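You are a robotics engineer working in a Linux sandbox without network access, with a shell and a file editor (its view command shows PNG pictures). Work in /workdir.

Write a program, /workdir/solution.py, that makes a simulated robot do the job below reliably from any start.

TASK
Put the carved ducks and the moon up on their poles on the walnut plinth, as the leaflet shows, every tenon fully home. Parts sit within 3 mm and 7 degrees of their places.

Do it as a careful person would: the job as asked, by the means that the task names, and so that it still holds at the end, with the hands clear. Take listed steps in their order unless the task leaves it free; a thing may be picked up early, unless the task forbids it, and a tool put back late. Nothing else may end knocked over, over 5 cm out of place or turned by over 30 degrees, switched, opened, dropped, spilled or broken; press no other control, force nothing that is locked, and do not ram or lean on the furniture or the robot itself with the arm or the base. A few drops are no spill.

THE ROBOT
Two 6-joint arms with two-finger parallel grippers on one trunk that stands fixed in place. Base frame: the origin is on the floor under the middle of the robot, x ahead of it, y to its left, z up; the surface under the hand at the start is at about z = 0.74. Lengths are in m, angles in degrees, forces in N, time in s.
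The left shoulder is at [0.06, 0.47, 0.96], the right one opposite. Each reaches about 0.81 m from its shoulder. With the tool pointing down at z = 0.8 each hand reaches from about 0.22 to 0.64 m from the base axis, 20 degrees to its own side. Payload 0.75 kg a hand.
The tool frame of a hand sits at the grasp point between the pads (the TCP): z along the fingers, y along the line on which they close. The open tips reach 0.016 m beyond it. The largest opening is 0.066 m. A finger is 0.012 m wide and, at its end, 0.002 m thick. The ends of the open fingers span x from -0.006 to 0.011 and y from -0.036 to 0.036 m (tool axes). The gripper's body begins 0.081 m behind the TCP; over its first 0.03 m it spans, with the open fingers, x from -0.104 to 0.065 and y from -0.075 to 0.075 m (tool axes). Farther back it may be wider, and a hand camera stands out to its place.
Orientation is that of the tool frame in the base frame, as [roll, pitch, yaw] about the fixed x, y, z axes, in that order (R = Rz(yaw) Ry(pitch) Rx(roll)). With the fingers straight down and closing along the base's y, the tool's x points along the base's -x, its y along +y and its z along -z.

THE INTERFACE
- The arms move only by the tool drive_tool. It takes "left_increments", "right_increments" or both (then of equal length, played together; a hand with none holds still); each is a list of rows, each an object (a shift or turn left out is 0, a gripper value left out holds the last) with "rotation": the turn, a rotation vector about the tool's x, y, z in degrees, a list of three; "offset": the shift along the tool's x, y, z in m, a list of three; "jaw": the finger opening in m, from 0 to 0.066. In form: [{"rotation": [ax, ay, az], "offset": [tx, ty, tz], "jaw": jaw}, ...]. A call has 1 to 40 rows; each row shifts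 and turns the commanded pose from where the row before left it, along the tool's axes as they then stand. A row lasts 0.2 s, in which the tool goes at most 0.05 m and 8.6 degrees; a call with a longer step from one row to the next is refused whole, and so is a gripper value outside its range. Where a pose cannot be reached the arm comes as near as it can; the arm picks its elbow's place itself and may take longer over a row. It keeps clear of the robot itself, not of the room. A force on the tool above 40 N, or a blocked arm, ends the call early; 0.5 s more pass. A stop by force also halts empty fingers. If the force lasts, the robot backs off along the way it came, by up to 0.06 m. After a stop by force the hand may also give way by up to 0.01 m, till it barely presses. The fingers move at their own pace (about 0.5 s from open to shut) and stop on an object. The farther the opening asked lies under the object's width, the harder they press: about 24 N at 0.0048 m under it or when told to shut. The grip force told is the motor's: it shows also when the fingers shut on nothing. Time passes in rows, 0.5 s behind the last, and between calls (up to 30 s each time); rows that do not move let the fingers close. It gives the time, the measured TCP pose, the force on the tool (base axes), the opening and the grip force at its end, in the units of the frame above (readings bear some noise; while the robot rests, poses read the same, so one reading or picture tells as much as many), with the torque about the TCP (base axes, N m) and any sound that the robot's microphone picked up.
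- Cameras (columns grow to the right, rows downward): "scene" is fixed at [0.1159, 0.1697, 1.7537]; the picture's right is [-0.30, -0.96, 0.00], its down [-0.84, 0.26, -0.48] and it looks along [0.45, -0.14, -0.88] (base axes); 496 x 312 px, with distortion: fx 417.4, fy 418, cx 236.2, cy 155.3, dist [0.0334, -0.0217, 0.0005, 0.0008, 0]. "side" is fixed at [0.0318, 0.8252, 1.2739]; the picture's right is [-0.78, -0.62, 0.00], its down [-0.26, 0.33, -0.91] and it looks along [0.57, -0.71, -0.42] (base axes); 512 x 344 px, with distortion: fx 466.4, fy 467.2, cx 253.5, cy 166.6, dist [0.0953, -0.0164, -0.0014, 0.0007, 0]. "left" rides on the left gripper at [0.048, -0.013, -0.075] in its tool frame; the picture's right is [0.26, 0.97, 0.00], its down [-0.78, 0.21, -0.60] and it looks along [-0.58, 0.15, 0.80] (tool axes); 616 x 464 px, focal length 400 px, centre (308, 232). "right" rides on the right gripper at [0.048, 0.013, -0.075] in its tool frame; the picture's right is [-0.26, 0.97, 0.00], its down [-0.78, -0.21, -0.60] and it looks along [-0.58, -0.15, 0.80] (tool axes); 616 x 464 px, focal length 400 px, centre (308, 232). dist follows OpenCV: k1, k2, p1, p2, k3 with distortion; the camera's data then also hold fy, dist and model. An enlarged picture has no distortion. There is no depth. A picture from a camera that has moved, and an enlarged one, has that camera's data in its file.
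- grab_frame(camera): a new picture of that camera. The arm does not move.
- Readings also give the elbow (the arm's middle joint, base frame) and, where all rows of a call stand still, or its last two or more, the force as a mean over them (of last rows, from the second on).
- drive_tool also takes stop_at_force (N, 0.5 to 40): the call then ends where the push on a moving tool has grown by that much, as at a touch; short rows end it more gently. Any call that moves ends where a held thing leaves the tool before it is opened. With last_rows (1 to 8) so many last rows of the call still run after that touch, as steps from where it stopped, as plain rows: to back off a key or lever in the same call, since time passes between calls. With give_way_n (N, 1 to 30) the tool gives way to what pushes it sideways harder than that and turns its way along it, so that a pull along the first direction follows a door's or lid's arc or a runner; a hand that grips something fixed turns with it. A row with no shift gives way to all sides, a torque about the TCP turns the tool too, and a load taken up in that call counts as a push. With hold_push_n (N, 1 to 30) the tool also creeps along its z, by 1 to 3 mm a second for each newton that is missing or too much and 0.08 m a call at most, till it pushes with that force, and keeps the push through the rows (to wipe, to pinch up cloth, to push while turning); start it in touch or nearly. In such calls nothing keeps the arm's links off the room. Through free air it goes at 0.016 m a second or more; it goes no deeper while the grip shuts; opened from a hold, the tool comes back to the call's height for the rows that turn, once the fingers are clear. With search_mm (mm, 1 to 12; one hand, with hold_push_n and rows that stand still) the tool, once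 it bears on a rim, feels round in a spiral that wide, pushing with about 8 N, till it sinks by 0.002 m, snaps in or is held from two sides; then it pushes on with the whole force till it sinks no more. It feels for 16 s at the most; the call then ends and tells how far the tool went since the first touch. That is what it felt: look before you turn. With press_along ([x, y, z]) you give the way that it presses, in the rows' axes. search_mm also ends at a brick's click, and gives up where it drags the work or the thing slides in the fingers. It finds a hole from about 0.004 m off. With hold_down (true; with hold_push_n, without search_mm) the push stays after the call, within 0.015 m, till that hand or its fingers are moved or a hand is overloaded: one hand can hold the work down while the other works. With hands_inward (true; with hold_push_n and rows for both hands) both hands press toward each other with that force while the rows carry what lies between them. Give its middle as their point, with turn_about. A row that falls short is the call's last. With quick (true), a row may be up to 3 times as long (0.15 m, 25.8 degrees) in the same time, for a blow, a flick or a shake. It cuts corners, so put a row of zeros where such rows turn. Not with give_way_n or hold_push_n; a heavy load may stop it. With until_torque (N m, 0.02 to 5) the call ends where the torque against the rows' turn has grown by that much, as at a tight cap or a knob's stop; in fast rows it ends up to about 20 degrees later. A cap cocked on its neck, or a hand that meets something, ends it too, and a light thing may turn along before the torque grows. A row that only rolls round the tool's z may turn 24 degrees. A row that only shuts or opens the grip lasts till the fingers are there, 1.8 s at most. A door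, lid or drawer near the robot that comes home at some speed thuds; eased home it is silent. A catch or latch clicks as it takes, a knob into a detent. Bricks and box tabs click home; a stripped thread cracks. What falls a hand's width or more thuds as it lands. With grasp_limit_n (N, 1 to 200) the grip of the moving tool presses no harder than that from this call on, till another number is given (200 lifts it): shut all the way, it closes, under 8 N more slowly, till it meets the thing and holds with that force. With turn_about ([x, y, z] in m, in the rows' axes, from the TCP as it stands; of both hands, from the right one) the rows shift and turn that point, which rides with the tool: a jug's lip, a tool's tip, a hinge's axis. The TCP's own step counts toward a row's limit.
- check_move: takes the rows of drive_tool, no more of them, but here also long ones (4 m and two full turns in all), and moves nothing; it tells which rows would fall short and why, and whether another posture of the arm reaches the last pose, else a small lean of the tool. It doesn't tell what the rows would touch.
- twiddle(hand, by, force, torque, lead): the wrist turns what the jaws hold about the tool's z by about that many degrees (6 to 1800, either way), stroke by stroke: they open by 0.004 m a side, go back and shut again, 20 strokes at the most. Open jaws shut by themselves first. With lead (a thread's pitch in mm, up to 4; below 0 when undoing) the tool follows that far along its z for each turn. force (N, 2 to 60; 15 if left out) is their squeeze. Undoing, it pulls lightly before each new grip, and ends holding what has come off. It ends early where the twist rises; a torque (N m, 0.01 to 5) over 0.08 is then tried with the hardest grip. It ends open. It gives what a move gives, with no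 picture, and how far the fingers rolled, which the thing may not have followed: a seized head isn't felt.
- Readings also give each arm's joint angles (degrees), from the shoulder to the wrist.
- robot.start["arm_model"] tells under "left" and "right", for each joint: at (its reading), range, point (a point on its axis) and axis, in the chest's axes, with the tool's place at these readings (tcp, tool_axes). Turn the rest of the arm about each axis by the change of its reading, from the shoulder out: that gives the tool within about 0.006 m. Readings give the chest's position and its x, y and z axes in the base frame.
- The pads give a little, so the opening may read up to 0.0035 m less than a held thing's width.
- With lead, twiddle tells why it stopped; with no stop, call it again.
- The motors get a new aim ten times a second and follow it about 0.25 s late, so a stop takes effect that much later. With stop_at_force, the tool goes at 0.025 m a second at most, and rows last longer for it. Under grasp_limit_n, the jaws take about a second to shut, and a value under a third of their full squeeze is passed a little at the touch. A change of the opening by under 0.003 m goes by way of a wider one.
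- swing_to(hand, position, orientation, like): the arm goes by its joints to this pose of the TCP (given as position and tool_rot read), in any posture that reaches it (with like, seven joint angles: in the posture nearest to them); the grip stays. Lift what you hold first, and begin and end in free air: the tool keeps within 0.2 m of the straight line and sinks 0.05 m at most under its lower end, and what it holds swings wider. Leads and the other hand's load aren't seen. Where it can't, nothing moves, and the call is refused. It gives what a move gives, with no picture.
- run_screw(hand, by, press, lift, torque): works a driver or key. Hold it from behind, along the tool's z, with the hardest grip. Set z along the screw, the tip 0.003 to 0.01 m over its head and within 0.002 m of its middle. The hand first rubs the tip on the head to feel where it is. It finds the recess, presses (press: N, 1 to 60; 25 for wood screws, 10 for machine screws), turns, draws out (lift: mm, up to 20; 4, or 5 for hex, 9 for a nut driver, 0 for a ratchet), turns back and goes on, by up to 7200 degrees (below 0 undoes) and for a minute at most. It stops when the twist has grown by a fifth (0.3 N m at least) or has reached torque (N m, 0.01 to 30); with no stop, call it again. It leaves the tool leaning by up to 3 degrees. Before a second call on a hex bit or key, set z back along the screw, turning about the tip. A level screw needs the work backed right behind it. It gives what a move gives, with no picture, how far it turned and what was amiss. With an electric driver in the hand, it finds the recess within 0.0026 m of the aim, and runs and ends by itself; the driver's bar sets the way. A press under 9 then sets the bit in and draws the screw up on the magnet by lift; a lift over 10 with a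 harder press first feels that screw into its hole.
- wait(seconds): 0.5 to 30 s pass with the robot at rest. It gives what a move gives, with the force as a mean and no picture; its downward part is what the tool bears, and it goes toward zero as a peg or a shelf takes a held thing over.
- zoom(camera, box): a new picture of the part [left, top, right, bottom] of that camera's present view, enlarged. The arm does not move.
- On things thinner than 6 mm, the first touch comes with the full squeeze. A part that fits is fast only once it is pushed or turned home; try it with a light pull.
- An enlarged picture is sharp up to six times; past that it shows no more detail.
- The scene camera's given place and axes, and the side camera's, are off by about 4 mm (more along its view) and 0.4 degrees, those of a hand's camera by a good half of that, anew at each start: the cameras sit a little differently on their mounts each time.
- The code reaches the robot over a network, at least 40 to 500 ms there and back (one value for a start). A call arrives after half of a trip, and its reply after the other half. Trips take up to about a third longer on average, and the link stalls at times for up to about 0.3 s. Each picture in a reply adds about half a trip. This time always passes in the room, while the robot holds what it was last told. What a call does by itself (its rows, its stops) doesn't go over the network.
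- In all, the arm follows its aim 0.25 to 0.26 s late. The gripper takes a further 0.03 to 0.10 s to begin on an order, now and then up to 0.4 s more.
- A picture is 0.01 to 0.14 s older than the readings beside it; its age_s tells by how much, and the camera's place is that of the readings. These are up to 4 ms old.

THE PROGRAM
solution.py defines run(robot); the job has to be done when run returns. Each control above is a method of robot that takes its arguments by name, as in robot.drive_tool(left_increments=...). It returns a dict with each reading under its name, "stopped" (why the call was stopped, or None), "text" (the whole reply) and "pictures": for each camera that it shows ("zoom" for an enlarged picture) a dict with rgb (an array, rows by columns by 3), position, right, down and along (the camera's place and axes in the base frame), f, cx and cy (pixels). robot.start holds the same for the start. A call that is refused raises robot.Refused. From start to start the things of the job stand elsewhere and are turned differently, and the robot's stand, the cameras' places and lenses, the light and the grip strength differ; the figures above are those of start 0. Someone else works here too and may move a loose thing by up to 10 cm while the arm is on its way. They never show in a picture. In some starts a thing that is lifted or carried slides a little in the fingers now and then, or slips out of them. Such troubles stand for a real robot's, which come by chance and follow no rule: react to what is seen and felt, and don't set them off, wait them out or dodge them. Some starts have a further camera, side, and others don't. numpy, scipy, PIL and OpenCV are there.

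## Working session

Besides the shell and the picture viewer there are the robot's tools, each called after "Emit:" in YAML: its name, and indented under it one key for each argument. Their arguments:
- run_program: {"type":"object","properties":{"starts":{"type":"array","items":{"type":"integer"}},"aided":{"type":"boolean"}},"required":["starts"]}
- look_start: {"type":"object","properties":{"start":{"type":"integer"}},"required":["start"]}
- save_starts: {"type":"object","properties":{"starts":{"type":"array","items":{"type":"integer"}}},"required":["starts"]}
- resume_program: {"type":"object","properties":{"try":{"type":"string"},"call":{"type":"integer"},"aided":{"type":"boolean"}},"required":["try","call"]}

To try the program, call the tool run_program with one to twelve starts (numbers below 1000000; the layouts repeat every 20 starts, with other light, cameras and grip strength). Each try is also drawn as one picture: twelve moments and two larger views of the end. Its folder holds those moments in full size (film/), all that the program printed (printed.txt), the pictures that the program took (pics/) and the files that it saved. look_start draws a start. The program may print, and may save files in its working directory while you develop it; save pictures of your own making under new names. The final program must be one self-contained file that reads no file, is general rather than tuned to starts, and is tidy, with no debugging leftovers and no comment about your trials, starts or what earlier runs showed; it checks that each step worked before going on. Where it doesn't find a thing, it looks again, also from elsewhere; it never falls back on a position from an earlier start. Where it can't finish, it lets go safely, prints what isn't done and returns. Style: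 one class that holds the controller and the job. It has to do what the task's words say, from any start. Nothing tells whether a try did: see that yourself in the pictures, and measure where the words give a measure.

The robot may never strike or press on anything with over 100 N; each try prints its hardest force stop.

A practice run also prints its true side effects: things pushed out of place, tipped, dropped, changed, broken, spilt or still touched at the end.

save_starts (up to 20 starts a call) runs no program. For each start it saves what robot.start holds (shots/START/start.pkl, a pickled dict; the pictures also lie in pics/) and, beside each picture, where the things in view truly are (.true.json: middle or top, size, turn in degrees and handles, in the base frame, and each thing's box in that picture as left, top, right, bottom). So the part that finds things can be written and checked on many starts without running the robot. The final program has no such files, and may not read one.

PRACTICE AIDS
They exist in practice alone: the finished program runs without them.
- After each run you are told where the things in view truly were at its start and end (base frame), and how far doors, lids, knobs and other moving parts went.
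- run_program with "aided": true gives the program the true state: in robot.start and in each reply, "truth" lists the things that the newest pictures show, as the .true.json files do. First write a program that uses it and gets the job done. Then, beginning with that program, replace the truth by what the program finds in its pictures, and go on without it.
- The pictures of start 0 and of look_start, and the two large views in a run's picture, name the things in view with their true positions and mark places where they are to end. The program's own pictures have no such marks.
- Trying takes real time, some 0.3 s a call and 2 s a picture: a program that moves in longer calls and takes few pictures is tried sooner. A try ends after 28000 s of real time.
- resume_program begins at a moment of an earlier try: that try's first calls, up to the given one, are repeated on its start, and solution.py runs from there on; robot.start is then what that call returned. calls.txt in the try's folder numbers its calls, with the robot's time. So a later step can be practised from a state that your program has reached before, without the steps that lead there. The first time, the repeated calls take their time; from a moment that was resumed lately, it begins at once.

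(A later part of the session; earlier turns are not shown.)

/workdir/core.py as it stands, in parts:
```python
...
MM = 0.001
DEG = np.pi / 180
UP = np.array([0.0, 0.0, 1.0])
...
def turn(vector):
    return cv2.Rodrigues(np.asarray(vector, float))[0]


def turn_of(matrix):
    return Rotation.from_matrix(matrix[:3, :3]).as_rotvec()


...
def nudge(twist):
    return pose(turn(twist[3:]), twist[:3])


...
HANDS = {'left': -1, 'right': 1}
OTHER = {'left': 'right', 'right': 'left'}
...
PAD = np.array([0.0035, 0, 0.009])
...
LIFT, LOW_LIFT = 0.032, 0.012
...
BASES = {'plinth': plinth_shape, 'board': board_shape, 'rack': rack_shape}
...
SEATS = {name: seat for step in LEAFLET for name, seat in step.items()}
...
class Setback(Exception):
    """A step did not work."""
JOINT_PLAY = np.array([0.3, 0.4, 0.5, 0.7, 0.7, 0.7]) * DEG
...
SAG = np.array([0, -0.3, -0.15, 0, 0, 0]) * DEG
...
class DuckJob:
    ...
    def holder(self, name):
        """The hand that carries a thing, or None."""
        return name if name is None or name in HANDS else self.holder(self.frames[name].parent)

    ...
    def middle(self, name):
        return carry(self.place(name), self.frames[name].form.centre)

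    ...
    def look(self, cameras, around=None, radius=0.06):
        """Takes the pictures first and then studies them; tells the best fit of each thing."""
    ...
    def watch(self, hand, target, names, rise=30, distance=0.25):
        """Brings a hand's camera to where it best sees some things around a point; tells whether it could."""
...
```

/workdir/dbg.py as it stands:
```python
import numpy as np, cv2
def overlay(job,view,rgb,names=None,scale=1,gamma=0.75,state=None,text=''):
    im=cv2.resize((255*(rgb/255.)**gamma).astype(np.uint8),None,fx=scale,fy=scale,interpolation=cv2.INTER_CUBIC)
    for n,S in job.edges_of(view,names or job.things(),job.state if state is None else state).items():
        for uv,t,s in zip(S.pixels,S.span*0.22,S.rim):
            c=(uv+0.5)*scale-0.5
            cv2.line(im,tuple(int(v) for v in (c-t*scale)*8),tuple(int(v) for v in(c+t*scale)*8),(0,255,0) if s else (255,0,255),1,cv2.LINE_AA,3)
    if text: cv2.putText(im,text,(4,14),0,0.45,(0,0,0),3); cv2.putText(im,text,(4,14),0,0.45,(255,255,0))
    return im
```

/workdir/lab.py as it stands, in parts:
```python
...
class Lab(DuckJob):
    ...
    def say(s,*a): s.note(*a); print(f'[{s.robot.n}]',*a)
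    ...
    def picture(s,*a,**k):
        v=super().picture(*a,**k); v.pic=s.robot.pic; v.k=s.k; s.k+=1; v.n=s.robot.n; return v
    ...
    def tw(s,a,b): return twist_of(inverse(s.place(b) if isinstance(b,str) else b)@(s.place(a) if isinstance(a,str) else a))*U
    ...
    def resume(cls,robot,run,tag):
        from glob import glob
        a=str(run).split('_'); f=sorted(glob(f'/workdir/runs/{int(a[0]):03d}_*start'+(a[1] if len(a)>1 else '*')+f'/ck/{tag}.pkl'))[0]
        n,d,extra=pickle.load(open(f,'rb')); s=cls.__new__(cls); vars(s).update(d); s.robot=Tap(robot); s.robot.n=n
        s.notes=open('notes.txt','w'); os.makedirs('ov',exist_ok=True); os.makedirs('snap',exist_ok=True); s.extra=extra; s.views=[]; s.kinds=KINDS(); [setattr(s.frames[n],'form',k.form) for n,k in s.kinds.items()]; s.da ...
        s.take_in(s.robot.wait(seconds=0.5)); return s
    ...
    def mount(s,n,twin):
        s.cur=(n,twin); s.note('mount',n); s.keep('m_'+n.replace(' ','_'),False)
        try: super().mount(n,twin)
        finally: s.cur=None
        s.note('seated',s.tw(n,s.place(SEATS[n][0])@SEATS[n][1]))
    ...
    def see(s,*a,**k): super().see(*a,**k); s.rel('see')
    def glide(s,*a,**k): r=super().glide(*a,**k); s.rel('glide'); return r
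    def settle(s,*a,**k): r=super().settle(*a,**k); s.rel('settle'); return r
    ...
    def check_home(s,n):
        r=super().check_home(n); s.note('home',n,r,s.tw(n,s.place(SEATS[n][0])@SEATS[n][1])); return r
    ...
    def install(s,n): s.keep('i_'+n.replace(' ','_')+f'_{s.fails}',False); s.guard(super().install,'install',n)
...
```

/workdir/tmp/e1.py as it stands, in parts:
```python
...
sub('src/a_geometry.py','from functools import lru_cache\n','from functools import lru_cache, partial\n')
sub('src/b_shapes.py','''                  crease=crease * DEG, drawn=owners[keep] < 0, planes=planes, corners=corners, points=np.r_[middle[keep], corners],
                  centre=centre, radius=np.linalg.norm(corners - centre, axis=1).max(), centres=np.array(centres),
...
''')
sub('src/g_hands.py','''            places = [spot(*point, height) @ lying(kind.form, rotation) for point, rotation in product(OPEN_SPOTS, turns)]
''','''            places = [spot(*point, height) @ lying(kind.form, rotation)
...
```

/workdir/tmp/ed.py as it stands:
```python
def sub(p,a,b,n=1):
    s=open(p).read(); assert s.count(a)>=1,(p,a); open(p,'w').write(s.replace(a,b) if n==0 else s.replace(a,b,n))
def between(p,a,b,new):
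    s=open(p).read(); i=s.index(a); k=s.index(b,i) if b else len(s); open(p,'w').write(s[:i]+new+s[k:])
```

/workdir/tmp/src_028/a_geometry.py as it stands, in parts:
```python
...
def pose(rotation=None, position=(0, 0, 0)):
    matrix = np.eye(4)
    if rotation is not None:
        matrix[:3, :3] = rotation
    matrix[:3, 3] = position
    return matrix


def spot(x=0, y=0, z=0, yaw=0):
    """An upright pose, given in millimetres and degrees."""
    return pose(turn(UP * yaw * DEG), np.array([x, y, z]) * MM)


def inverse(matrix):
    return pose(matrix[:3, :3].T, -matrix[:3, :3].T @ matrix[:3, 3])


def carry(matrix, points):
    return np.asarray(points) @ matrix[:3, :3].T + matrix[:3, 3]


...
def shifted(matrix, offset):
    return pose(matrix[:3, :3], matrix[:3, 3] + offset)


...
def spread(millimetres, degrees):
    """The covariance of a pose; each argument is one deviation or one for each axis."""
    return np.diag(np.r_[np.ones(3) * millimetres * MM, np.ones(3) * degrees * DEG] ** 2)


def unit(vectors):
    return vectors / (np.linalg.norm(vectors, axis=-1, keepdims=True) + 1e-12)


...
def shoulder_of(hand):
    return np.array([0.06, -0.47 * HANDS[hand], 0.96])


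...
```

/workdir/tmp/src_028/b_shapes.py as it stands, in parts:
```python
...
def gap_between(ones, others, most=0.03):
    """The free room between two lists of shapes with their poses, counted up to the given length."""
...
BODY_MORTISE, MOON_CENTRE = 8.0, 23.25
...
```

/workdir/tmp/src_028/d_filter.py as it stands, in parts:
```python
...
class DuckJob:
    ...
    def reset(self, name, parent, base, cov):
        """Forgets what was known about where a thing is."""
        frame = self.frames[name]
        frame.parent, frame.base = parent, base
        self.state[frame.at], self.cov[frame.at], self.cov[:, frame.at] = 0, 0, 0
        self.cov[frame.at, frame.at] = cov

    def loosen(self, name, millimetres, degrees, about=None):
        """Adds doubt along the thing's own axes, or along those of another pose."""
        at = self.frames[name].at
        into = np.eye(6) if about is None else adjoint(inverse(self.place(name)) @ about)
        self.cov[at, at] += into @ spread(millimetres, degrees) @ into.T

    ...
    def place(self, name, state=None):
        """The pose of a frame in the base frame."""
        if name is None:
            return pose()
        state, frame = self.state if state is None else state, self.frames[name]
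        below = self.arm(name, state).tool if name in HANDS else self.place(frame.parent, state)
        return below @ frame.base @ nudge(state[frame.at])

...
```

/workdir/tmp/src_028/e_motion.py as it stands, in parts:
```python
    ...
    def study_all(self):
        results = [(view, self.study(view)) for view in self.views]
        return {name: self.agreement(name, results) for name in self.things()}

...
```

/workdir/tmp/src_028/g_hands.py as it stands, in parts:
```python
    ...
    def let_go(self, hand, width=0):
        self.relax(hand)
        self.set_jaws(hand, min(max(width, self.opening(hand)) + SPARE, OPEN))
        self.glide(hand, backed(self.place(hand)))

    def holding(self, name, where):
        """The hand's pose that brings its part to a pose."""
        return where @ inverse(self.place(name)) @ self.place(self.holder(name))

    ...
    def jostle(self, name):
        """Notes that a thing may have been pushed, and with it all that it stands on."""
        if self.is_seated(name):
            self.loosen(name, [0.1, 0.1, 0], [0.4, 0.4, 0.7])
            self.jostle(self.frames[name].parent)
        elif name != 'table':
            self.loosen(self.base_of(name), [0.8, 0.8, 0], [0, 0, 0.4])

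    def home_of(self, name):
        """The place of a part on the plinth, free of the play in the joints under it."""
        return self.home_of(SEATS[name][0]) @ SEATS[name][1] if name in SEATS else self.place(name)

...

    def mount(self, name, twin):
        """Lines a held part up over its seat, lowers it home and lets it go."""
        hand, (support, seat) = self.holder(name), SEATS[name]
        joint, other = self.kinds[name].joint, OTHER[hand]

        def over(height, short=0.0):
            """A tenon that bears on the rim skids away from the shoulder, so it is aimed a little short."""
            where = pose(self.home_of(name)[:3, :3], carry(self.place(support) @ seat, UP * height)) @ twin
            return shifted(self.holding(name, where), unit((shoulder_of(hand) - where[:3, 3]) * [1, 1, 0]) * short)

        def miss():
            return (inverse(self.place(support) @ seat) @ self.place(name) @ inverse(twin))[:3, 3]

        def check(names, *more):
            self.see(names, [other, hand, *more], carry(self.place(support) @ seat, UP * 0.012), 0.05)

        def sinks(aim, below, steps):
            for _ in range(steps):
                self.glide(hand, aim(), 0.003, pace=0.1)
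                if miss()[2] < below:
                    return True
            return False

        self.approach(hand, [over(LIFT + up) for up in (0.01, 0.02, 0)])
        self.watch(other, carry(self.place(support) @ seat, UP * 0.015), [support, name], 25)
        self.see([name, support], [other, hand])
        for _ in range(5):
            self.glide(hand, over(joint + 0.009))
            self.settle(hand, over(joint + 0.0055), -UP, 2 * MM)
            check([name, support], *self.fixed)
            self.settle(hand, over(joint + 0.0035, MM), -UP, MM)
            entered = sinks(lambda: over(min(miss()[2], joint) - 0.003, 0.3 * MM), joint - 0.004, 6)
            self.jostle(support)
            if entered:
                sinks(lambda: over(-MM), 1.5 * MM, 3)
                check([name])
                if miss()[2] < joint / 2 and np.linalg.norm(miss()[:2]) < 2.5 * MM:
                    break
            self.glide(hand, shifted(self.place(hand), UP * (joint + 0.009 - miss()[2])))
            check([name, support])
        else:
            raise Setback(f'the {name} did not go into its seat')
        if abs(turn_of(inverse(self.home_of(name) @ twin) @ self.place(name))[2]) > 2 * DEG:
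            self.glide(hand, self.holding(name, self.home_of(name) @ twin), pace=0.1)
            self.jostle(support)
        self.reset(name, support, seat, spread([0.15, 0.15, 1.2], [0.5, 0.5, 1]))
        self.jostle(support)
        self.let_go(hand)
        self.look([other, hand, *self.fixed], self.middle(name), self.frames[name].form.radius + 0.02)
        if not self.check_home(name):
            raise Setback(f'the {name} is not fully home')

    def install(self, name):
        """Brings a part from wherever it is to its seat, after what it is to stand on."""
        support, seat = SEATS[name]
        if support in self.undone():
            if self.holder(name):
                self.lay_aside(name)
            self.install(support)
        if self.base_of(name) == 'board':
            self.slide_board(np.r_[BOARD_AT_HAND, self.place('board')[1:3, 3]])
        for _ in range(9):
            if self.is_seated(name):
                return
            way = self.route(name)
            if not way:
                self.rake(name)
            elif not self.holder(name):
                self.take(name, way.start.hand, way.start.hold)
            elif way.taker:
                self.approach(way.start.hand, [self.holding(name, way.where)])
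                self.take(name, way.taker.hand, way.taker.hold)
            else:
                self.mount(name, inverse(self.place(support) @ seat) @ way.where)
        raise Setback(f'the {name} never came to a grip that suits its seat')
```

```bash
cd /workdir && cat > t53.py <<'EOF'
import glob,re,sys,numpy as np,collections
tot=collections.Counter()
for f in sorted(sum((glob.glob(f'runs/{r}_*/notes.txt') for r in sys.argv[1:]),[])):
    cur=None; L=[]
    for l in open(f):
        w=l.split()
        if w[1]=='mount': cur=' '.join(w[2:]); L=[]
        elif cur and w[1] in('settle','glide','see'):
            v=[float(x) for x in re.findall(r'-?\d+\.\d*',l.split(']',1)[1])]; L.append((w[1],v))
        elif cur and (w[1] in('seated',) or 'FAIL' in l):
            s=''.join(k[0] if k!='see' else 'V' for k,_ in L); att=len(re.findall('sVs',s)); 
            ng=[len(x) for x in re.findall('sVs(g+)',s)]
            tot[att,max(ng+[0])>4]+=1
            if att>1 or max(ng+[0])>4:
                print(f[5:17],cur,s)
                i=s.index('sVs'); print('    ',' '.join(f"{k[0]}({v[0]:.1f},{v[1]:.1f},{v[2]:.1f}|{v[-1]:.0f})" for k,v in L[i+1:i+20]))
            cur=None
print(tot)
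EOF
python3 t53.py 027 029 | cut -c1-420
```

```text
027_start60/ black head VgsVsggggggV
     s(0.2,0.5,15.0|0) s(-2.0,1.1,15.7|2) g(1.1,0.9,12.4|1) g(-0.9,-1.8,11.4|4) g(1.4,-0.2,10.6|4) g(0.8,0.5,9.3|-0) g(-2.4,1.4,1.5|2) g(-0.4,0.8,-0.3|4) s(0.0,-0.1,0.2|0)
027_start61/ walnut body VgsVsgggggggVgsVsggggV
     s(-1.5,0.4,18.5|0) s(-1.1,-1.5,16.2|3) g(-0.0,-0.9,14.1|5) g(0.3,1.2,13.9|7) g(0.8,2.7,13.9|7) g(0.9,-1.0,13.8|9) g(-0.8,0.9,13.8|8) g(1.0,-0.6,13.8|11) g(-0.3,-2.8,14.8|-0) s(-0.9,-2.2,14.2|0) g(-0.9,-1.4,14.2|-3) s(0.5,0.6,18.7|1) s(0.9,-0.1,18.6|0) s(-1.2,-1.2,15.8|2) g(0.3,-0.9,13.1|0) g(1.3,0.1,10.8|-2) g(0.4,0.5,8.0|3) g(-0.1,0.1,0.1|3) s(-0.5,-0.0,-0.4|1)
027_start61/ short pole VgsVsgggggV
     s(-0.8,-1.1,21.0|0) s(-0.7,-1.2,17.3|2) g(1.9,1.1,13.9|2) g(2.3,1.5,13.8|6) g(-0.2,-0.5,11.4|4) g(-0.2,-0.7,9.3|4) g(-0.1,-0.5,-0.1|5) s(-0.6,0.0,-0.1|0)
027_start61/ black head VgsVsgggggggV
     s(-0.8,-0.3,17.4|0) s(1.2,1.1,14.8|3) g(1.9,0.5,11.4|5) g(-1.3,-0.7,11.8|6) g(-0.6,0.3,11.4|0) g(0.6,0.0,10.3|8) g(-0.6,-0.1,10.3|8) g(2.2,1.1,-0.8|6) g(0.4,-0.2,-0.5|6) s(-0.9,-0.0,-0.1|0)
027_start62/ longest pole VgsVsgggggggVgsVsggggV
     s(1.9,-1.4,18.6|0) s(-1.7,-0.5,18.5|2) g(1.7,-1.9,14.2|2) g(3.4,1.9,14.1|5) g(1.0,1.9,14.2|6) g(0.2,1.2,14.1|7) g(0.2,1.6,13.9|8) g(0.8,2.0,14.0|10) g(-1.3,-2.9,13.0|-3) s(-0.7,-0.2,12.4|0) g(-4.1,-3.2,15.9|-1) s(-1.2,-0.8,17.5|1) s(-0.4,-2.7,17.5|0) s(-0.4,0.5,17.0|1) g(0.3,-0.9,13.7|2) g(0.2,0.1,10.8|1) g(-0.2,-0.4,7.3|1) g(-0.1,-0.0,0.3|5) s(0.1,-0.1,0.1|0)
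027_start62/ moon VgsVsgggggV
     s(-0.7,-1.4,19.7|0) s(-1.4,-1.3,15.4|-1) g(0.4,-0.0,14.1|1) g(-0.2,0.3,12.1|2) g(-1.9,0.2,5.2|2) g(1.4,-0.7,2.5|2) g(1.3,0.2,0.3|4) s(0.7,-0.4,0.3|1)
027_start62/ pale head VgsVsgggggV
     s(-0.2,0.5,15.9|0) s(-1.5,0.7,13.8|1) g(-0.8,-0.2,14.9|2) g(0.6,-0.6,8.7|3) g(0.9,2.3,4.5|2) g(-0.5,-1.1,1.6|3) g(1.4,-0.2,-0.6|3) s(-0.8,-1.0,0.0|0)
027_start63/ middle pole VgsVsgggggV
     s(-1.3,-0.6,18.3|0) s(-1.1,-1.6,16.9|2) g(0.1,0.2,14.0|1) g(-0.4,-0.0,12.2|2) g(0.1,0.3,12.1|5) g(0.2,0.2,6.7|2) g(0.0,-0.4,0.1|3) s(-0.4,0.2,0.1|0)
027_start65/ longest pole VgsVsgggggV
     s(-1.3,-1.0,18.6|0) s(-1.5,-1.7,17.1|1) g(0.3,0.6,13.1|2) g(0.4,1.7,12.4|6) g(-0.8,0.6,10.9|1) g(-1.0,-0.5,6.2|4) g(-0.4,-0.6,-0.2|6) s(-0.8,0.5,-0.6|0)
027_start65/ long pole VgsVsgggggV
     s(1.1,-0.7,19.1|0) s(-0.3,-1.5,16.2|1) g(0.2,0.6,14.8|2) g(0.1,1.1,12.9|5) g(0.3,1.3,12.7|9) g(-0.6,0.2,9.1|1) g(-0.3,0.1,0.2|6) s(-0.1,-0.1,0.2|0)
027_start65/ walnut body VgsVsgggggggVgsVsggggV
     s(-0.3,1.0,15.1|0) s(-0.3,-0.6,18.9|-0) g(0.4,0.1,14.1|2) g(0.3,0.4,14.0|6) g(-0.6,-0.0,13.8|8) g(0.6,0.8,13.8|8) g(0.6,1.3,13.5|12) g(0.5,-0.7,11.5|13) g(-1.8,-3.4,19.5|-4) s(-3.5,-1.9,19.9|1) g(-1.3,-0.4,13.6|0) s(0.6,1.4,23.0|2) s(1.1,0.3,24.1|0) s(-1.1,-1.4,16.6|-1) g(-0.5,-0.4,13.5|-0) g(0.8,-0.8,8.9|0) g(0.2,2.5,2.3|3) g(0.1,0.4,-0.1|2) s(0.7,-0.1,0.3|1)
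027_start65/ black body VgsVsgggggV
     s(-0.6,0.5,18.6|0) s(0.2,1.2,17.1|3) g(0.6,0.6,11.4|4) g(1.7,-0.5,8.4|4) g(-2.0,-1.1,5.3|8) g(-1.9,-1.3,5.6|6) g(-0.9,-1.1,5.4|11) s(-0.9,-0.1,5.7|1)
027_start66/ middle pole VgsVsgggggV
     s(-0.6,0.2,18.1|0) s(-1.4,-0.3,17.1|2) g(2.2,0.5,15.2|1) g(2.2,-1.1,13.8|-2) g(1.8,-0.4,13.9|5) g(-0.9,0.2,8.6|3) g(-0.9,0.5,-0.1|4) s(-0.6,-0.3,0.6|0)
027_start66/ walnut body VgsVsgggggV
     s(0.2,-0.6,21.2|0) s(-0.4,-0.6,16.6|2) g(0.7,-1.2,13.7|4) g(0.5,0.1,13.6|4) g(0.6,0.3,13.5|6) g(-1.8,-1.8,1.9|2) g(0.3,0.8,-0.2|1) s(-0.6,-0.1,0.0|1)
027_start66/ short pole VgsVsggggggV
     s(0.1,0.3,17.7|0) s(-0.3,0.2,18.2|1) g(1.9,1.2,16.3|2) g(1.8,0.4,13.9|5) g(1.6,0.6,13.8|8) g(1.4,0.7,13.8|8) g(-0.9,-0.5,8.4|4) g(-0.7,-0.5,0.3|7) s(-0.5,-0.4,0.3|0)
027_start66/ cherry body VgsVsgggggggVgsVsgggV
     s(0.8,1.2,19.4|0) s(-0.1,-1.4,17.0|5) g(2.5,0.4,14.0|5) g(0.5,-0.7,13.9|5) g(1.2,-0.0,13.7|8) g(1.2,0.2,13.6|8) g(0.9,0.1,13.3|10) g(0.6,0.4,13.0|12) g(-2.7,-0.4,13.1|-3) s(-3.4,-0.4,14.3|1) g(-2.3,0.3,16.6|-6) s(-1.6,-0.2,19.7|3) s(-1.3,-0.7,19.8|0) s(0.0,-0.7,18.4|4) g(0.4,-0.4,10.5|4) g(1.2,0.6,8.8|3) g(-1.3,-0.7,0.3|5) s(-2.1,-0.4,0.2|1)
027_start67/ middle pole VgsVsgggggV
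     s(0.5,-1.9,16.9|0) s(-0.5,-1.8,18.3|1) g(2.7,2.7,15.6|2) g(2.2,1.2,13.7|6) g(1.1,-0.2,13.3|6) g(-1.2,-3.0,7.5|3) g(-0.5,-0.5,-0.7|6) s(-0.5,-0.7,0.0|0)
027_start68/ short pole VgsVsgggggV
     s(2.1,-1.8,19.4|0) s(-1.0,-1.0,18.4|3) g(-0.2,0.4,12.4|3) g(0.1,1.0,12.5|6) g(-0.2,2.0,12.1|8) g(-1.1,1.0,7.8|4) g(-0.5,1.0,-0.2|5) s(-0.0,0.1,0.4|0)
027_start68/ cherry body VgsVsgggggggV
     s(-0.2,-1.0,18.7|0) s(-1.3,-0.8,17.7|1) g(1.7,-0.1,14.2|7) g(0.7,-0.3,14.0|7) g(0.6,-0.1,13.8|9) g(0.2,0.0,13.7|9) g(0.5,0.4,12.8|10) g(-1.0,-0.8,5.9|1) g(-0.2,0.2,-1.0|9) s(-0.8,-0.0,0.9|1)
027_start68/ black head VgsVsgggggggVgsVsggggV
     s(2.2,1.7,23.9|0) s(-2.3,0.3,16.9|1) g(0.8,0.8,11.8|3) g(1.1,0.6,11.6|2) g(0.5,-0.3,11.7|0) g(0.5,-1.1,11.5|2) g(0.5,0.6,11.2|4) g(1.4,0.4,10.8|7) g(-2.5,0.7,12.3|-2) s(-3.0,-0.0,12.5|1) g(-1.4,1.4,16.2|-1) s(0.2,-0.1,18.8|2) s(-0.4,0.9,20.2|0) s(-0.7,1.7,12.9|-0) g(-0.2,-0.4,14.1|2) g(0.2,-0.2,11.3|3) g(-1.0,0.8,5.9|-0) g(1.2,0.3,1.5|2) s(-0.1,0.2,0.4|1)
027_start69/ walnut body VgsVsgggggggVgsVsgggV
     s(0.1,-2.9,19.0|0) s(1.4,0.5,18.5|2) g(0.6,0.1,15.4|3) g(0.7,1.1,15.4|6) g(0.6,0.2,15.6|3) g(0.8,1.0,16.0|10) g(0.7,-0.0,15.4|9) g(1.1,0.4,15.9|11) g(-0.1,-1.5,15.8|5) s(-0.1,-2.5,14.1|0) g(-0.4,-0.1,15.2|5) s(0.8,-0.4,15.2|3) s(0.6,-4.5,14.2|0) s(-0.4,0.3,19.0|2) g(0.6,2.3,13.0|0) g(-0.5,-0.8,9.2|-1) g(0.7,0.4,0.9|2) s(-0.0,-0.1,-0.2|0)
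027_start69/ short pole VgsVsgggggV
     s(-1.2,0.7,19.8|0) s(-0.6,-0.9,17.8|1) g(1.1,1.5,13.6|4) g(0.3,0.7,12.9|0) g(-0.1,0.5,12.6|7) g(-0.5,-0.1,5.5|3) g(-1.4,-0.3,1.1|4) s(-0.5,-0.2,0.6|0)
027_start69/ shortest pole VgsVsgggggV
     s(0.2,-0.5,17.2|0) s(-0.6,-1.5,18.2|3) g(-0.1,-0.8,13.0|3) g(0.3,0.7,12.6|6) g(0.2,1.4,12.7|9) g(-0.6,0.2,6.2|4) g(-0.5,0.3,0.4|6) s(-0.1,0.4,0.1|1)
027_start69/ black body VgsVsgggggggVgsVsgggV
     s(-1.6,-1.1,20.1|0) s(0.9,0.3,17.0|3) g(1.2,-0.6,13.7|5) g(-0.3,0.1,13.9|4) g(-1.1,0.1,13.6|7) g(-2.0,0.3,13.7|6) g(-0.3,-1.0,13.6|6) g(0.6,-0.7,13.7|8) g(1.6,-0.3,13.3|-4) s(1.2,-0.6,14.0|0) g(2.8,2.0,16.6|-8) s(-0.6,0.9,19.3|4) s(-0.1,0.8,18.7|0) s(-0.5,1.2,16.5|4) g(1.2,-0.0,11.9|4) g(-1.6,-0.2,9.6|3) g(-0.6,0.5,0.2|5) s(-0.5,-0.2,0.8|1)
027_start69/ cherry body VgsVsgggggV
     s(1.1,1.3,17.4|0) s(-1.1,-1.3,16.6|3) g(-0.6,-1.0,13.1|3) g(1.2,0.6,11.0|3) g(-1.2,-1.1,5.6|4) g(0.7,0.8,1.6|3) g(-0.6,0.2,0.3|6) s(-0.4,0.6,-0.1|1)
029_start75/ walnut head VgsVsgggggggVgsVsgggV
     s(0.3,1.2,17.5|0) s(-1.2,-1.5,15.0|2) g(-1.3,0.9,11.8|5) g(1.7,-1.3,11.4|5) g(2.5,-0.1,10.8|6) g(0.5,0.6,10.8|9) g(1.4,-0.5,10.3|9) g(0.7,0.3,10.6|11) g(-2.8,-0.0,11.7|-2) s(-2.5,0.4,11.9|1) g(-0.0,-1.1,14.8|-4) s(-0.7,0.1,16.6|3) s(-0.6,0.4,16.0|0) s(0.1,-0.4,15.7|2) g(-0.7,0.7,10.4|3) g(-0.1,-0.7,6.3|4) g(0.2,0.3,0.2|4) s(0.0,-0.3,-0.1|1)
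Counter({(1, False): 130, (1, True): 18, (2, True): 8, (0, False): 2})
```

```bash
cd /workdir && cat > solution.py <<'EOF'
import sys
sys.path.insert(0,'/workdir')
from lab import *
import __main__
if not hasattr(__main__,'Refused'): __main__.Refused=type('Refused',(Exception,),{})
class P(Lab):
    def peek(s,tag):
        n='black body'; seat=lambda: s.place('short pole')@SEATS[n][1]; pre=s.tw(n,seat()); keep=s.state.copy(),s.cov.copy()
        s.views=[s.picture('right',carry(seat(),UP*.012),.05),s.picture('left')]
        s.loosen(n,[.6,.3,.6],[1,1.5,1],s.place('left')@pose(None,PAD)); s.jostle('short pole')
        for h in HANDS: at=s.frames[h+' play'].at; s.cov[at,at]+=np.diag((.3*JOINT_PLAY)**2)
        s.study_all(); print(tag,pre[:3].round(1),'seen',s.tw(n,seat()).round(1),'pole',s.tw('short pole',s.home_of('short pole')).round(1)[3:],'F',np.array(s.reply['left_contact_force']),'q',(s.angles['left']/DEG).round(2))
        s.state,s.cov=keep
def run(robot):
    s=P.resume(robot,'029_75','m_black_body'); n='black body'; hand='left'; support,seat=SEATS[n]; joint=.014
    s.aim={h:s.angles[h]+SAG for h in HANDS}
    s.reset(n,hand,inverse(s.place(hand))@s.place(support)@seat@spot(z=18),spread(4,4))
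    for h in HANDS: at=s.frames[h+' play'].at; s.cov[at,at]+=np.diag(JOINT_PLAY**2)
    def over(height, short=0.0):
        where = pose(s.home_of(n)[:3, :3], carry(s.place(support) @ seat, UP * height))
        return shifted(s.holding(n, where), unit((shoulder_of(hand) - where[:3, 3]) * [1, 1, 0]) * short)
    miss=lambda:(inverse(s.place(support) @ seat) @ s.place(n))[:3, 3]
    s.see([n,support],['right','left',*s.fixed],carry(s.place(support)@seat,UP*.012),.05); s.study_all(); s.peek('start')
    for att in range(2):
        s.settle(hand, over(joint + 0.0035, MM), -UP, MM); s.peek('settled')
        for k in range(6):
            s.glide(hand,over(min(miss()[2], joint) - 0.003, 0.3 * MM),.003,pace=.1); s.peek('sink')
            if miss()[2]<joint-.004: return
        s.glide(hand, shifted(s.place(hand), UP * (joint + 0.009 - miss()[2]))); s.peek('lift')
        s.see([n,support],['right','left'],carry(s.place(support)@seat,UP*.012),.05)
        s.glide(hand, over(joint + 0.009)); s.peek('g'); s.settle(hand, over(joint + 0.0055), -UP, 2 * MM)
        s.see([n,support],['right','left'],carry(s.place(support)@seat,UP*.012),.05); s.peek('chk')
EOF
```

```text
(no output)
```

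Emit:
resume_program:
  try: "028_start75"
  call: 695

```text
start 75: the program ran to its end; ended at 1129 s after 26 calls; force stops 0; side effects: ebony duck is still touched; picture: runs/030_start75/film.png
truly, at the start (base frame, m): walnut plinth middle [0.536, 0.133, 0.758], turned -91.0 degrees; shortest pole middle [0.506, 0.357, 0.787], turned -98.0 degrees; cherry duck body middle [0.587, -0.11, 0.767], turned -90.0 degrees; cherry duck head middle [0.523, -0.216, 0.781], turned -90.0 degrees; short pole middle [0.524, 0.486, 0.8], turned -98.0 degrees; black duck body middle [0.459, -0.11, 0.767], turned -90.0 degrees; black duck head middle [0.651, -0.216, 0.781], turned -90.0 degrees; middle pole middle [0.515, 0.421, 0.812], turned -98.0 degrees; pale duck body middle [0.523, -0.11, 0.767], turned -90.0 degrees; pale duck head middle [0.459, -0.216, 0.781], turned -90.0 degrees; long pole middle [0.623, 0.472, 0.825], turned -98.0 degrees; walnut duck body middle [0.651, -0.11, 0.767], turned -90.0 degrees; walnut duck head middle [0.587, -0.216, 0.781], turned -90.0 degrees; longest pole middle [0.614, 0.407, 0.837], turned -98.0 degrees; gilded moon middle [0.605, 0.343, 0.789], turned -98.0 degrees; duck board middle [0.555, -0.155, 0.751], turned -90.0 degrees
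truly, at the end (base frame, m): walnut plinth middle [0.536, 0.133, 0.758], turned -91.0 degrees; shortest pole middle [0.509, 0.205, 0.799], turned -2.0 degrees; cherry duck body middle [0.498, -0.112, 0.767], turned -90.0 degrees; cherry duck head middle [0.433, -0.217, 0.781], turned -90.0 degrees; short pole middle [0.506, 0.064, 0.812], turned -1.0 degrees; black duck body middle [0.506, 0.057, 0.868], turned 89.0 degrees; black duck head middle [0.561, -0.218, 0.781], turned -90.0 degrees; middle pole middle [0.569, 0.017, 0.824], turned 179.0 degrees; pale duck body middle [0.529, -0.05, 0.767], turned -59.0 degrees; pale duck head middle [0.369, -0.217, 0.781], turned -90.0 degrees; long pole middle [0.573, 0.247, 0.837], turned 176.0 degrees; walnut duck body middle [0.574, 0.255, 0.915], turned -94.0 degrees; walnut duck head middle [0.497, -0.217, 0.781], turned -90.0 degrees; longest pole middle [0.571, 0.132, 0.849], turned 179.0 degrees; gilded moon middle [0.571, 0.132, 0.946], turned -91.0 degrees; duck board middle [0.465, -0.157, 0.751], turned -90.0 degrees
start [-2.8 -0.  18. ] seen [-2.5 -0.5 18.3  0.6  0.7  0.4] pole [ 0.  -0.1 -0.2] F [ 1.3 -2.8 -3.3] q [  53.26   44.29  103.01 -138.91   65.26 -110.43]
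settled [ 1.3 -0.  18.3] seen [ 1.1 -0.1 18.5 -0.1 -0.   0.4] pole [ 0.  -0.2 -0.3] F [-3.7  4.9  3.3] q [  52.97   44.15  103.74 -139.51   66.08 -110.7 ]
sink [ 0.9  0.5 13.6] seen [ 1.   0.3 13.7 -0.6 -0.1  0.1] pole [-0.   0.  -0.1] F [-3.4  5.5  6.2] q [  53.02   45.    103.5  -139.8    66.71 -110.44]
sink [-1.  -0.6 13.7] seen [ 0.9  0.2 13.9 -1.3  1.3 -0.2] pole [-0.7  1.  -0.1] F [-4.3  3.6  5.7] q [  52.83   45.17  103.15 -140.43   66.37 -109.87]
sink [-0.2 -0.1 13.4] seen [ 1.   0.  13.8 -0.8  0.9  0.1] pole [-0.1  0.4  0.1] F [ 1.3 -0.5  4.9] q [  53.12   45.47  103.01 -139.63   67.18 -110.01]
sink [-0.9 -0.2 13.8] seen [ 0.9 -0.  13.9 -0.7  0.9 -0.1] pole [-0.3  0.7 -0.1] F [ 1.7 -3.4 -1. ] q [  52.97   45.09  103.14 -139.94   66.33 -110.21]
sink [3.6 0.1 1.9] seen [ 3.9 -1.3  1.9  1.3 -0.9  0.3] pole [ 0.9 -0.4 -0. ] F [ 0.1 -0.9  3.9] q [  52.78   45.99  103.43 -139.67   66.2  -110.24]
```

```bash
cd /workdir; cat > t54.py <<'EOF'
import glob,re,sys,numpy as np,collections
np.set_printoptions(precision=2,suppress=True)
fin=collections.defaultdict(list); first=collections.defaultdict(list)
for f in sorted(sum((glob.glob(f'runs/{r}_*/notes.txt') for r in sys.argv[1:]),[])):
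    cur=None; L=[]
    for l in open(f):
        w=l.split()
        if w[1]=='mount': cur=' '.join(w[2:]); L=[]
        elif cur and w[1] in('settle','glide','see'):
            L.append((w[1],[float(x) for x in re.findall(r'-?\d+\.\d*',l.split(']',1)[1])]))
        elif cur and w[1]=='seated':
            kind=cur.split()[-1]; sees=[v for k,v in L if k=='see']; fin[kind].append(sees[-1][:6]); fin[cur].append(sees[-1][:6])
            s=''.join(k[0] if k!='see' else 'V' for k,_ in L); i=s.index('sVs')+3; J=12 if kind=='head' else 14
            g=[v for k,v in L[i:i+3]]
            g=[v for v in g if v[2]<J+.4]
            if len(g)>1: first[kind].append((*g[0][:2],g[1][2]>J-1))
            cur=None
for k,v in sorted(fin.items(),key=lambda e:(len(e[0].split())>1,e[0].split()[::-1])): v=np.array(v); print(k,len(v),np.median(v,0),v.std(0)[:3])
for k,v in first.items():
    v=np.array(v); print(k,'stuck',int(v[:,2].sum()),v[v[:,2]>0,:2].mean(0),'went',int((1-v[:,2]).sum()),v[v[:,2]==0,:2].mean(0),v[:,:2].std(0))
EOF
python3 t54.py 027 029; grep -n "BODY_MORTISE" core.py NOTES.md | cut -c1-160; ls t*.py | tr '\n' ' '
```

```text
body 44 [-0.57  0.05  0.15  0.   -0.06  0.15] [0.59 0.43 1.  ]
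head 44 [-0.07 -0.08  0.01  0.12 -0.2  -0.21] [0.3  0.31 0.5 ]
moon 22 [ 0.1  -0.2  -0.05  0.03  0.28 -0.13] [0.59 0.21 0.8 ]
pole 55 [-0.13 -0.06  0.33  0.04  0.14 -0.11] [0.46 0.37 0.68]
black body 11 [-0.5  -0.24  0.13 -0.63  0.06  0.21] [0.41 0.44 1.61]
cherry body 11 [-0.41  0.36  0.19  0.2   0.07 -0.15] [0.82 0.42 0.75]
pale body 11 [-0.65  0.06  0.18 -0.64  0.03  0.25] [0.45 0.36 0.66]
walnut body 11 [-0.38 -0.07  0.02  0.31 -0.45  0.13] [0.42 0.21 0.46]
black head 11 [-0.2  -0.02  0.04 -0.26 -0.18 -0.2 ] [0.35 0.26 0.49]
cherry head 11 [ 0.05 -0.05  0.14  0.17 -0.12 -0.2 ] [0.23 0.14 0.61]
pale head 11 [-0.24 -0.35 -0.02  0.04 -0.09 -0.24] [0.29 0.36 0.22]
walnut head 11 [-0.03 -0.07 -0.13  0.31 -0.35 -0.1 ] [0.16 0.33 0.47]
long pole 11 [ 0.32 -0.18  0.93 -0.1  -0.27 -0.4 ] [0.46 0.26 0.42]
longest pole 11 [ 0.31 -0.08  0.67  0.03  0.02  0.05] [0.54 0.52 1.19]
middle pole 11 [-0.37 -0.24  0.31 -0.03  0.24 -0.12] [0.35 0.37 0.35]
short pole 11 [-0.13  0.13  0.29  0.36  0.14  0.07] [0.27 0.23 0.22]
shortest pole 11 [-0.4   0.11  0.19  0.19  0.21 -0.11] [0.24 0.25 0.29]
pole stuck 9 [1.36 0.22] went 46 [ 0.03 -0.06] [0.76 0.69]
body stuck 6 [ 1.09 -0.4 ] went 37 [-0.05 -0.03] [0.82 0.8 ]
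moon stuck 0 [nan nan] went 11 [ 0.02 -0.28] [0.7  0.51]
head stuck 3 [0.46 0.71] went 41 [ 0.  -0.3] [0.79 0.71]
core.py:251:BODY_MORTISE, MOON_CENTRE = 8.0, 23.25
core.py:306:                  (prism(oblong(5.15, 5.15, BODY_MORTISE), 0), -1)], crease=55)
core.py:458:def on_pole(pole, yaw, mortise=BODY_MORTISE):
t1.py t10.py t11.py t12.py t13.py t14.py t15.py t16.py t17.py t2.py t27.py t28.py t3.py t30.py t31.py t32.py t33.py t34.py t35.py t36.py t37.py t38.py t39.py t4.py t40.py t41.py t5.py t50.py t51.py t52.py t53.py t54.py t6.py t7.py t8.py t9.py /workdir/t54.py:20: RuntimeWarning: Mean of empty slice.
  v=np.array(v); print(k,'stuck',int(v[:,2].sum()),v[v[:,2]>0,:2].mean(0),'went',int((1-v[:,2]).sum()),v[v[:,2]==0,:2].mean(0),v[:,:2].std(0))
numpy/_core/_methods.py:136: RuntimeWarning: invalid value encountered in divide
  ret = um.true_divide(
```

```bash
cd /workdir && cat > tmp/e3.py <<'EOF'
from ed import *
sub('src/b_shapes.py','BODY_MORTISE, MOON_CENTRE = 8.0, 23.25','BODY_MORTISE, MOON_CENTRE = 8.6, 23.25')
between('src/g_hands.py','    def mount(self','    def install(self','''    def mount(self, name, twin):
        """Lines a held part up over its seat, lowers it home and lets it go."""
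        hand, (support, seat) = self.holder(name), SEATS[name]
        joint, other = self.kinds[name].joint, OTHER[hand]

        def over(height, aside=0.0):
            where = pose(self.home_of(name)[:3, :3], carry(self.place(support) @ seat, UP * height)) @ twin
            return shifted(self.holding(name, where), aside)

        def miss():
            return (inverse(self.place(support) @ seat) @ self.place(name) @ inverse(twin))[:3, 3]

        def check(names, *more):
            self.see(names, [other, hand, *more], carry(self.place(support) @ seat, UP * 0.012), 0.05)

        def sinks(aim, below, steps):
            for _ in range(steps):
                self.glide(hand, aim(), 0.003, pace=0.1)
                if miss()[2] < below:
                    return True
            return False

        def enters(trim):
            """A tenon that bears on the rim skids away from the shoulder, so it is aimed a little short."""
            short = unit((shoulder_of(hand) - self.middle(support)) * [1, 1, 0]) * MM
            self.glide(hand, over(joint + 0.009))
            self.settle(hand, over(joint + 0.0055), -UP, 2 * MM)
            check([name, support], *self.fixed)
            self.settle(hand, over(joint + 0.0035, short + trim), -UP, MM)
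            entered = sinks(lambda: over(min(miss()[2], joint) - 0.003, 0.3 * short + trim), joint - 0.004, 6)
            self.jostle(support)
            if entered:
                sinks(lambda: over(-MM), 1.5 * MM, 3)
                check([name])
            return entered and miss()[2] < joint / 2 and np.linalg.norm(miss()[:2]) < 2.5 * MM

        def rise():
            for _ in range(3):
                if miss()[2] < joint + 0.003:
                    self.glide(hand, shifted(self.place(hand), UP * (joint + 0.009 - miss()[2])))
            check([name, support])

        self.approach(hand, [over(LIFT + up) for up in (0.01, 0.02, 0)])
        self.watch(other, carry(self.place(support) @ seat, UP * 0.015), [support, name], 25)
        self.see([name, support], [other, hand])
        for reach in (0, 0, 0.8, 1, 1.2):
            if enters(turn(UP * self.chance.uniform(0, 360) * DEG)[0] * reach * MM):
                break
            rise()
        else:
            raise Setback(f'the {name} did not go into its seat')
        if abs(turn_of(inverse(self.home_of(name) @ twin) @ self.place(name))[2]) > 2 * DEG:
            self.glide(hand, self.holding(name, self.home_of(name) @ twin), pace=0.1)
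            self.jostle(support)
        self.reset(name, support, seat, spread([0.15, 0.15, 1.2], [0.5, 0.5, 1]))
        self.jostle(support)
        self.let_go(hand)
        self.look([other, hand, *self.fixed], self.middle(name), self.frames[name].form.radius + 0.02)
        if not self.check_home(name):
            raise Setback(f'the {name} is not fully home')

''')
sub('src/g_hands.py',"short = unit((shoulder_of(hand) - self.middle(support)) * [1, 1, 0]) * MM","short = unit((shoulder_of(hand) - self.middle(name)) * [1, 1, 0]) * MM")
s=open('lab.py').read()
s+='''
class Mover(Dropper):
    "also shifts the belief about one base, as if someone had moved it"
    def __init__(s,robot):
        super().__init__(robot); g=s.g
        for m in list(s.plan):
            if g.random()<.35: del s.plan[m]
        s.victim=str(g.choice(list(BASES))); c=[m for m in SEATS if s.victim=='plinth' or (('pole' in m or m=='moon')==(s.victim=='rack'))]
        s.when=str(g.choice(c)); s.say('plan',[short(m) for m in s.plan],'move',s.victim,'at',s.when)
    def approach(s,h,tools,jaw=None):
        n=getattr(s,'cur',None) and s.cur[0] if s.victim=='plinth' else getattr(s,'taking',None)
        if n!=s.when: return super().approach(h,tools,jaw)
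        s.when=0; fellows=[(s.frames[b].form,s.place(b)) for b in BASES if b!=s.victim]; old=s.place(s.victim)
        for _ in range(200):
            d=turn(UP*s.g.uniform(0,7))[0]*s.g.uniform(.03,.1); new=shifted(old@spot(yaw=s.g.uniform(-10,10)),d)
            if d[0]<.02 and gap_between([(s.frames[s.victim].form,new)],fellows)>0: break
        f=s.frames[s.victim]; f.base=inverse(s.place('table'))@new@inverse(nudge(s.state[f.at])); s.say('MOVED belief',s.victim,d*1000)
        return super().approach(h,[new@inverse(old)@t for t in tools],jaw)
    def take(s,n,h,g):
        s.taking=n
        try: super().take(n,h,g)
        finally: s.taking=None
'''
open('lab.py','w').write(s)
EOF
python3 tmp/e3.py; ./mk.sh; awk 'length>120{print FILENAME": "FNR}' core.py; cat sand.py | head -50; (time timeout 500 python3 t7.py 5) 2>&1 | tail -6
```

```text
"offline sandbox: an ideal robot with the true layout"
import pickle,time
from core import *
import shapes as SH
from views import truth_of
np.set_printoptions(precision=2,suppress=True,linewidth=200)
class Refused(Exception): pass
class Sand(DuckJob):
    def __init__(s,st,survey=True):
        super().__init__(Record(wait=lambda **k:0,Refused=Refused,start=pickle.load(open(f'/workdir/shots/{st}/start.pkl','rb')))); s.G=SH.groups(truth_of(st))
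        if survey: s.survey()
    def find(s,name):
        if name in BASES and s.middle(name)[2]>2: s.reset(name,'table',inverse(s.place('table'))@s.G[name],spread(0,0))
        return True
    def deal(s,names,parent,slots,costs,cov):
        order=(4,0,2,1,3,5) if parent=='rack' else (0,3,2,1) if 'body' in names[0] else (3,2,1,0)
        super().deal(names,parent,slots,-np.eye(len(names))[list(order)],cov)
    def weigh(s,name,parent,base,cov): s.reset(name,parent,base,cov); return 0
    def tone_of(s,v,n): return np.zeros(3)
    def picture(s,camera,*a,**k): return s.lenses[camera]
    def measure(s,view,names): return {n:.9 for n in names}
    def look(s,cameras,*a,**k): s.views=[s.lenses[c] for c in cameras]; return {n:.9 for n in s.things()}
    def orient_moon(s): pass
    def follow(s,hand,stations,**k): s.angles[hand]=stations[-1]; s.aim[hand]=stations[-1]+SAG; return s.drive(hand,stations,**k)
    def drive(s,hand,stations,jaw=None,**k):
        if jaw is not None: s.reply[hand+'_grip_width']=jaw or s.opening(hand)-SPARE-MM
        return True
All parts are home.
5 board [ 0.55 -0.15  0.74] 104s

real	1m45.718s
user	1m47.554s
sys	0m0.245s
```

```bash
cd /workdir && printf 'import sys\nsys.path.insert(0,"/workdir")\nfrom lab import *\ndef run(robot):\n    Mover(robot).work()\n' > solution.py
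```

```text
(no output)
```

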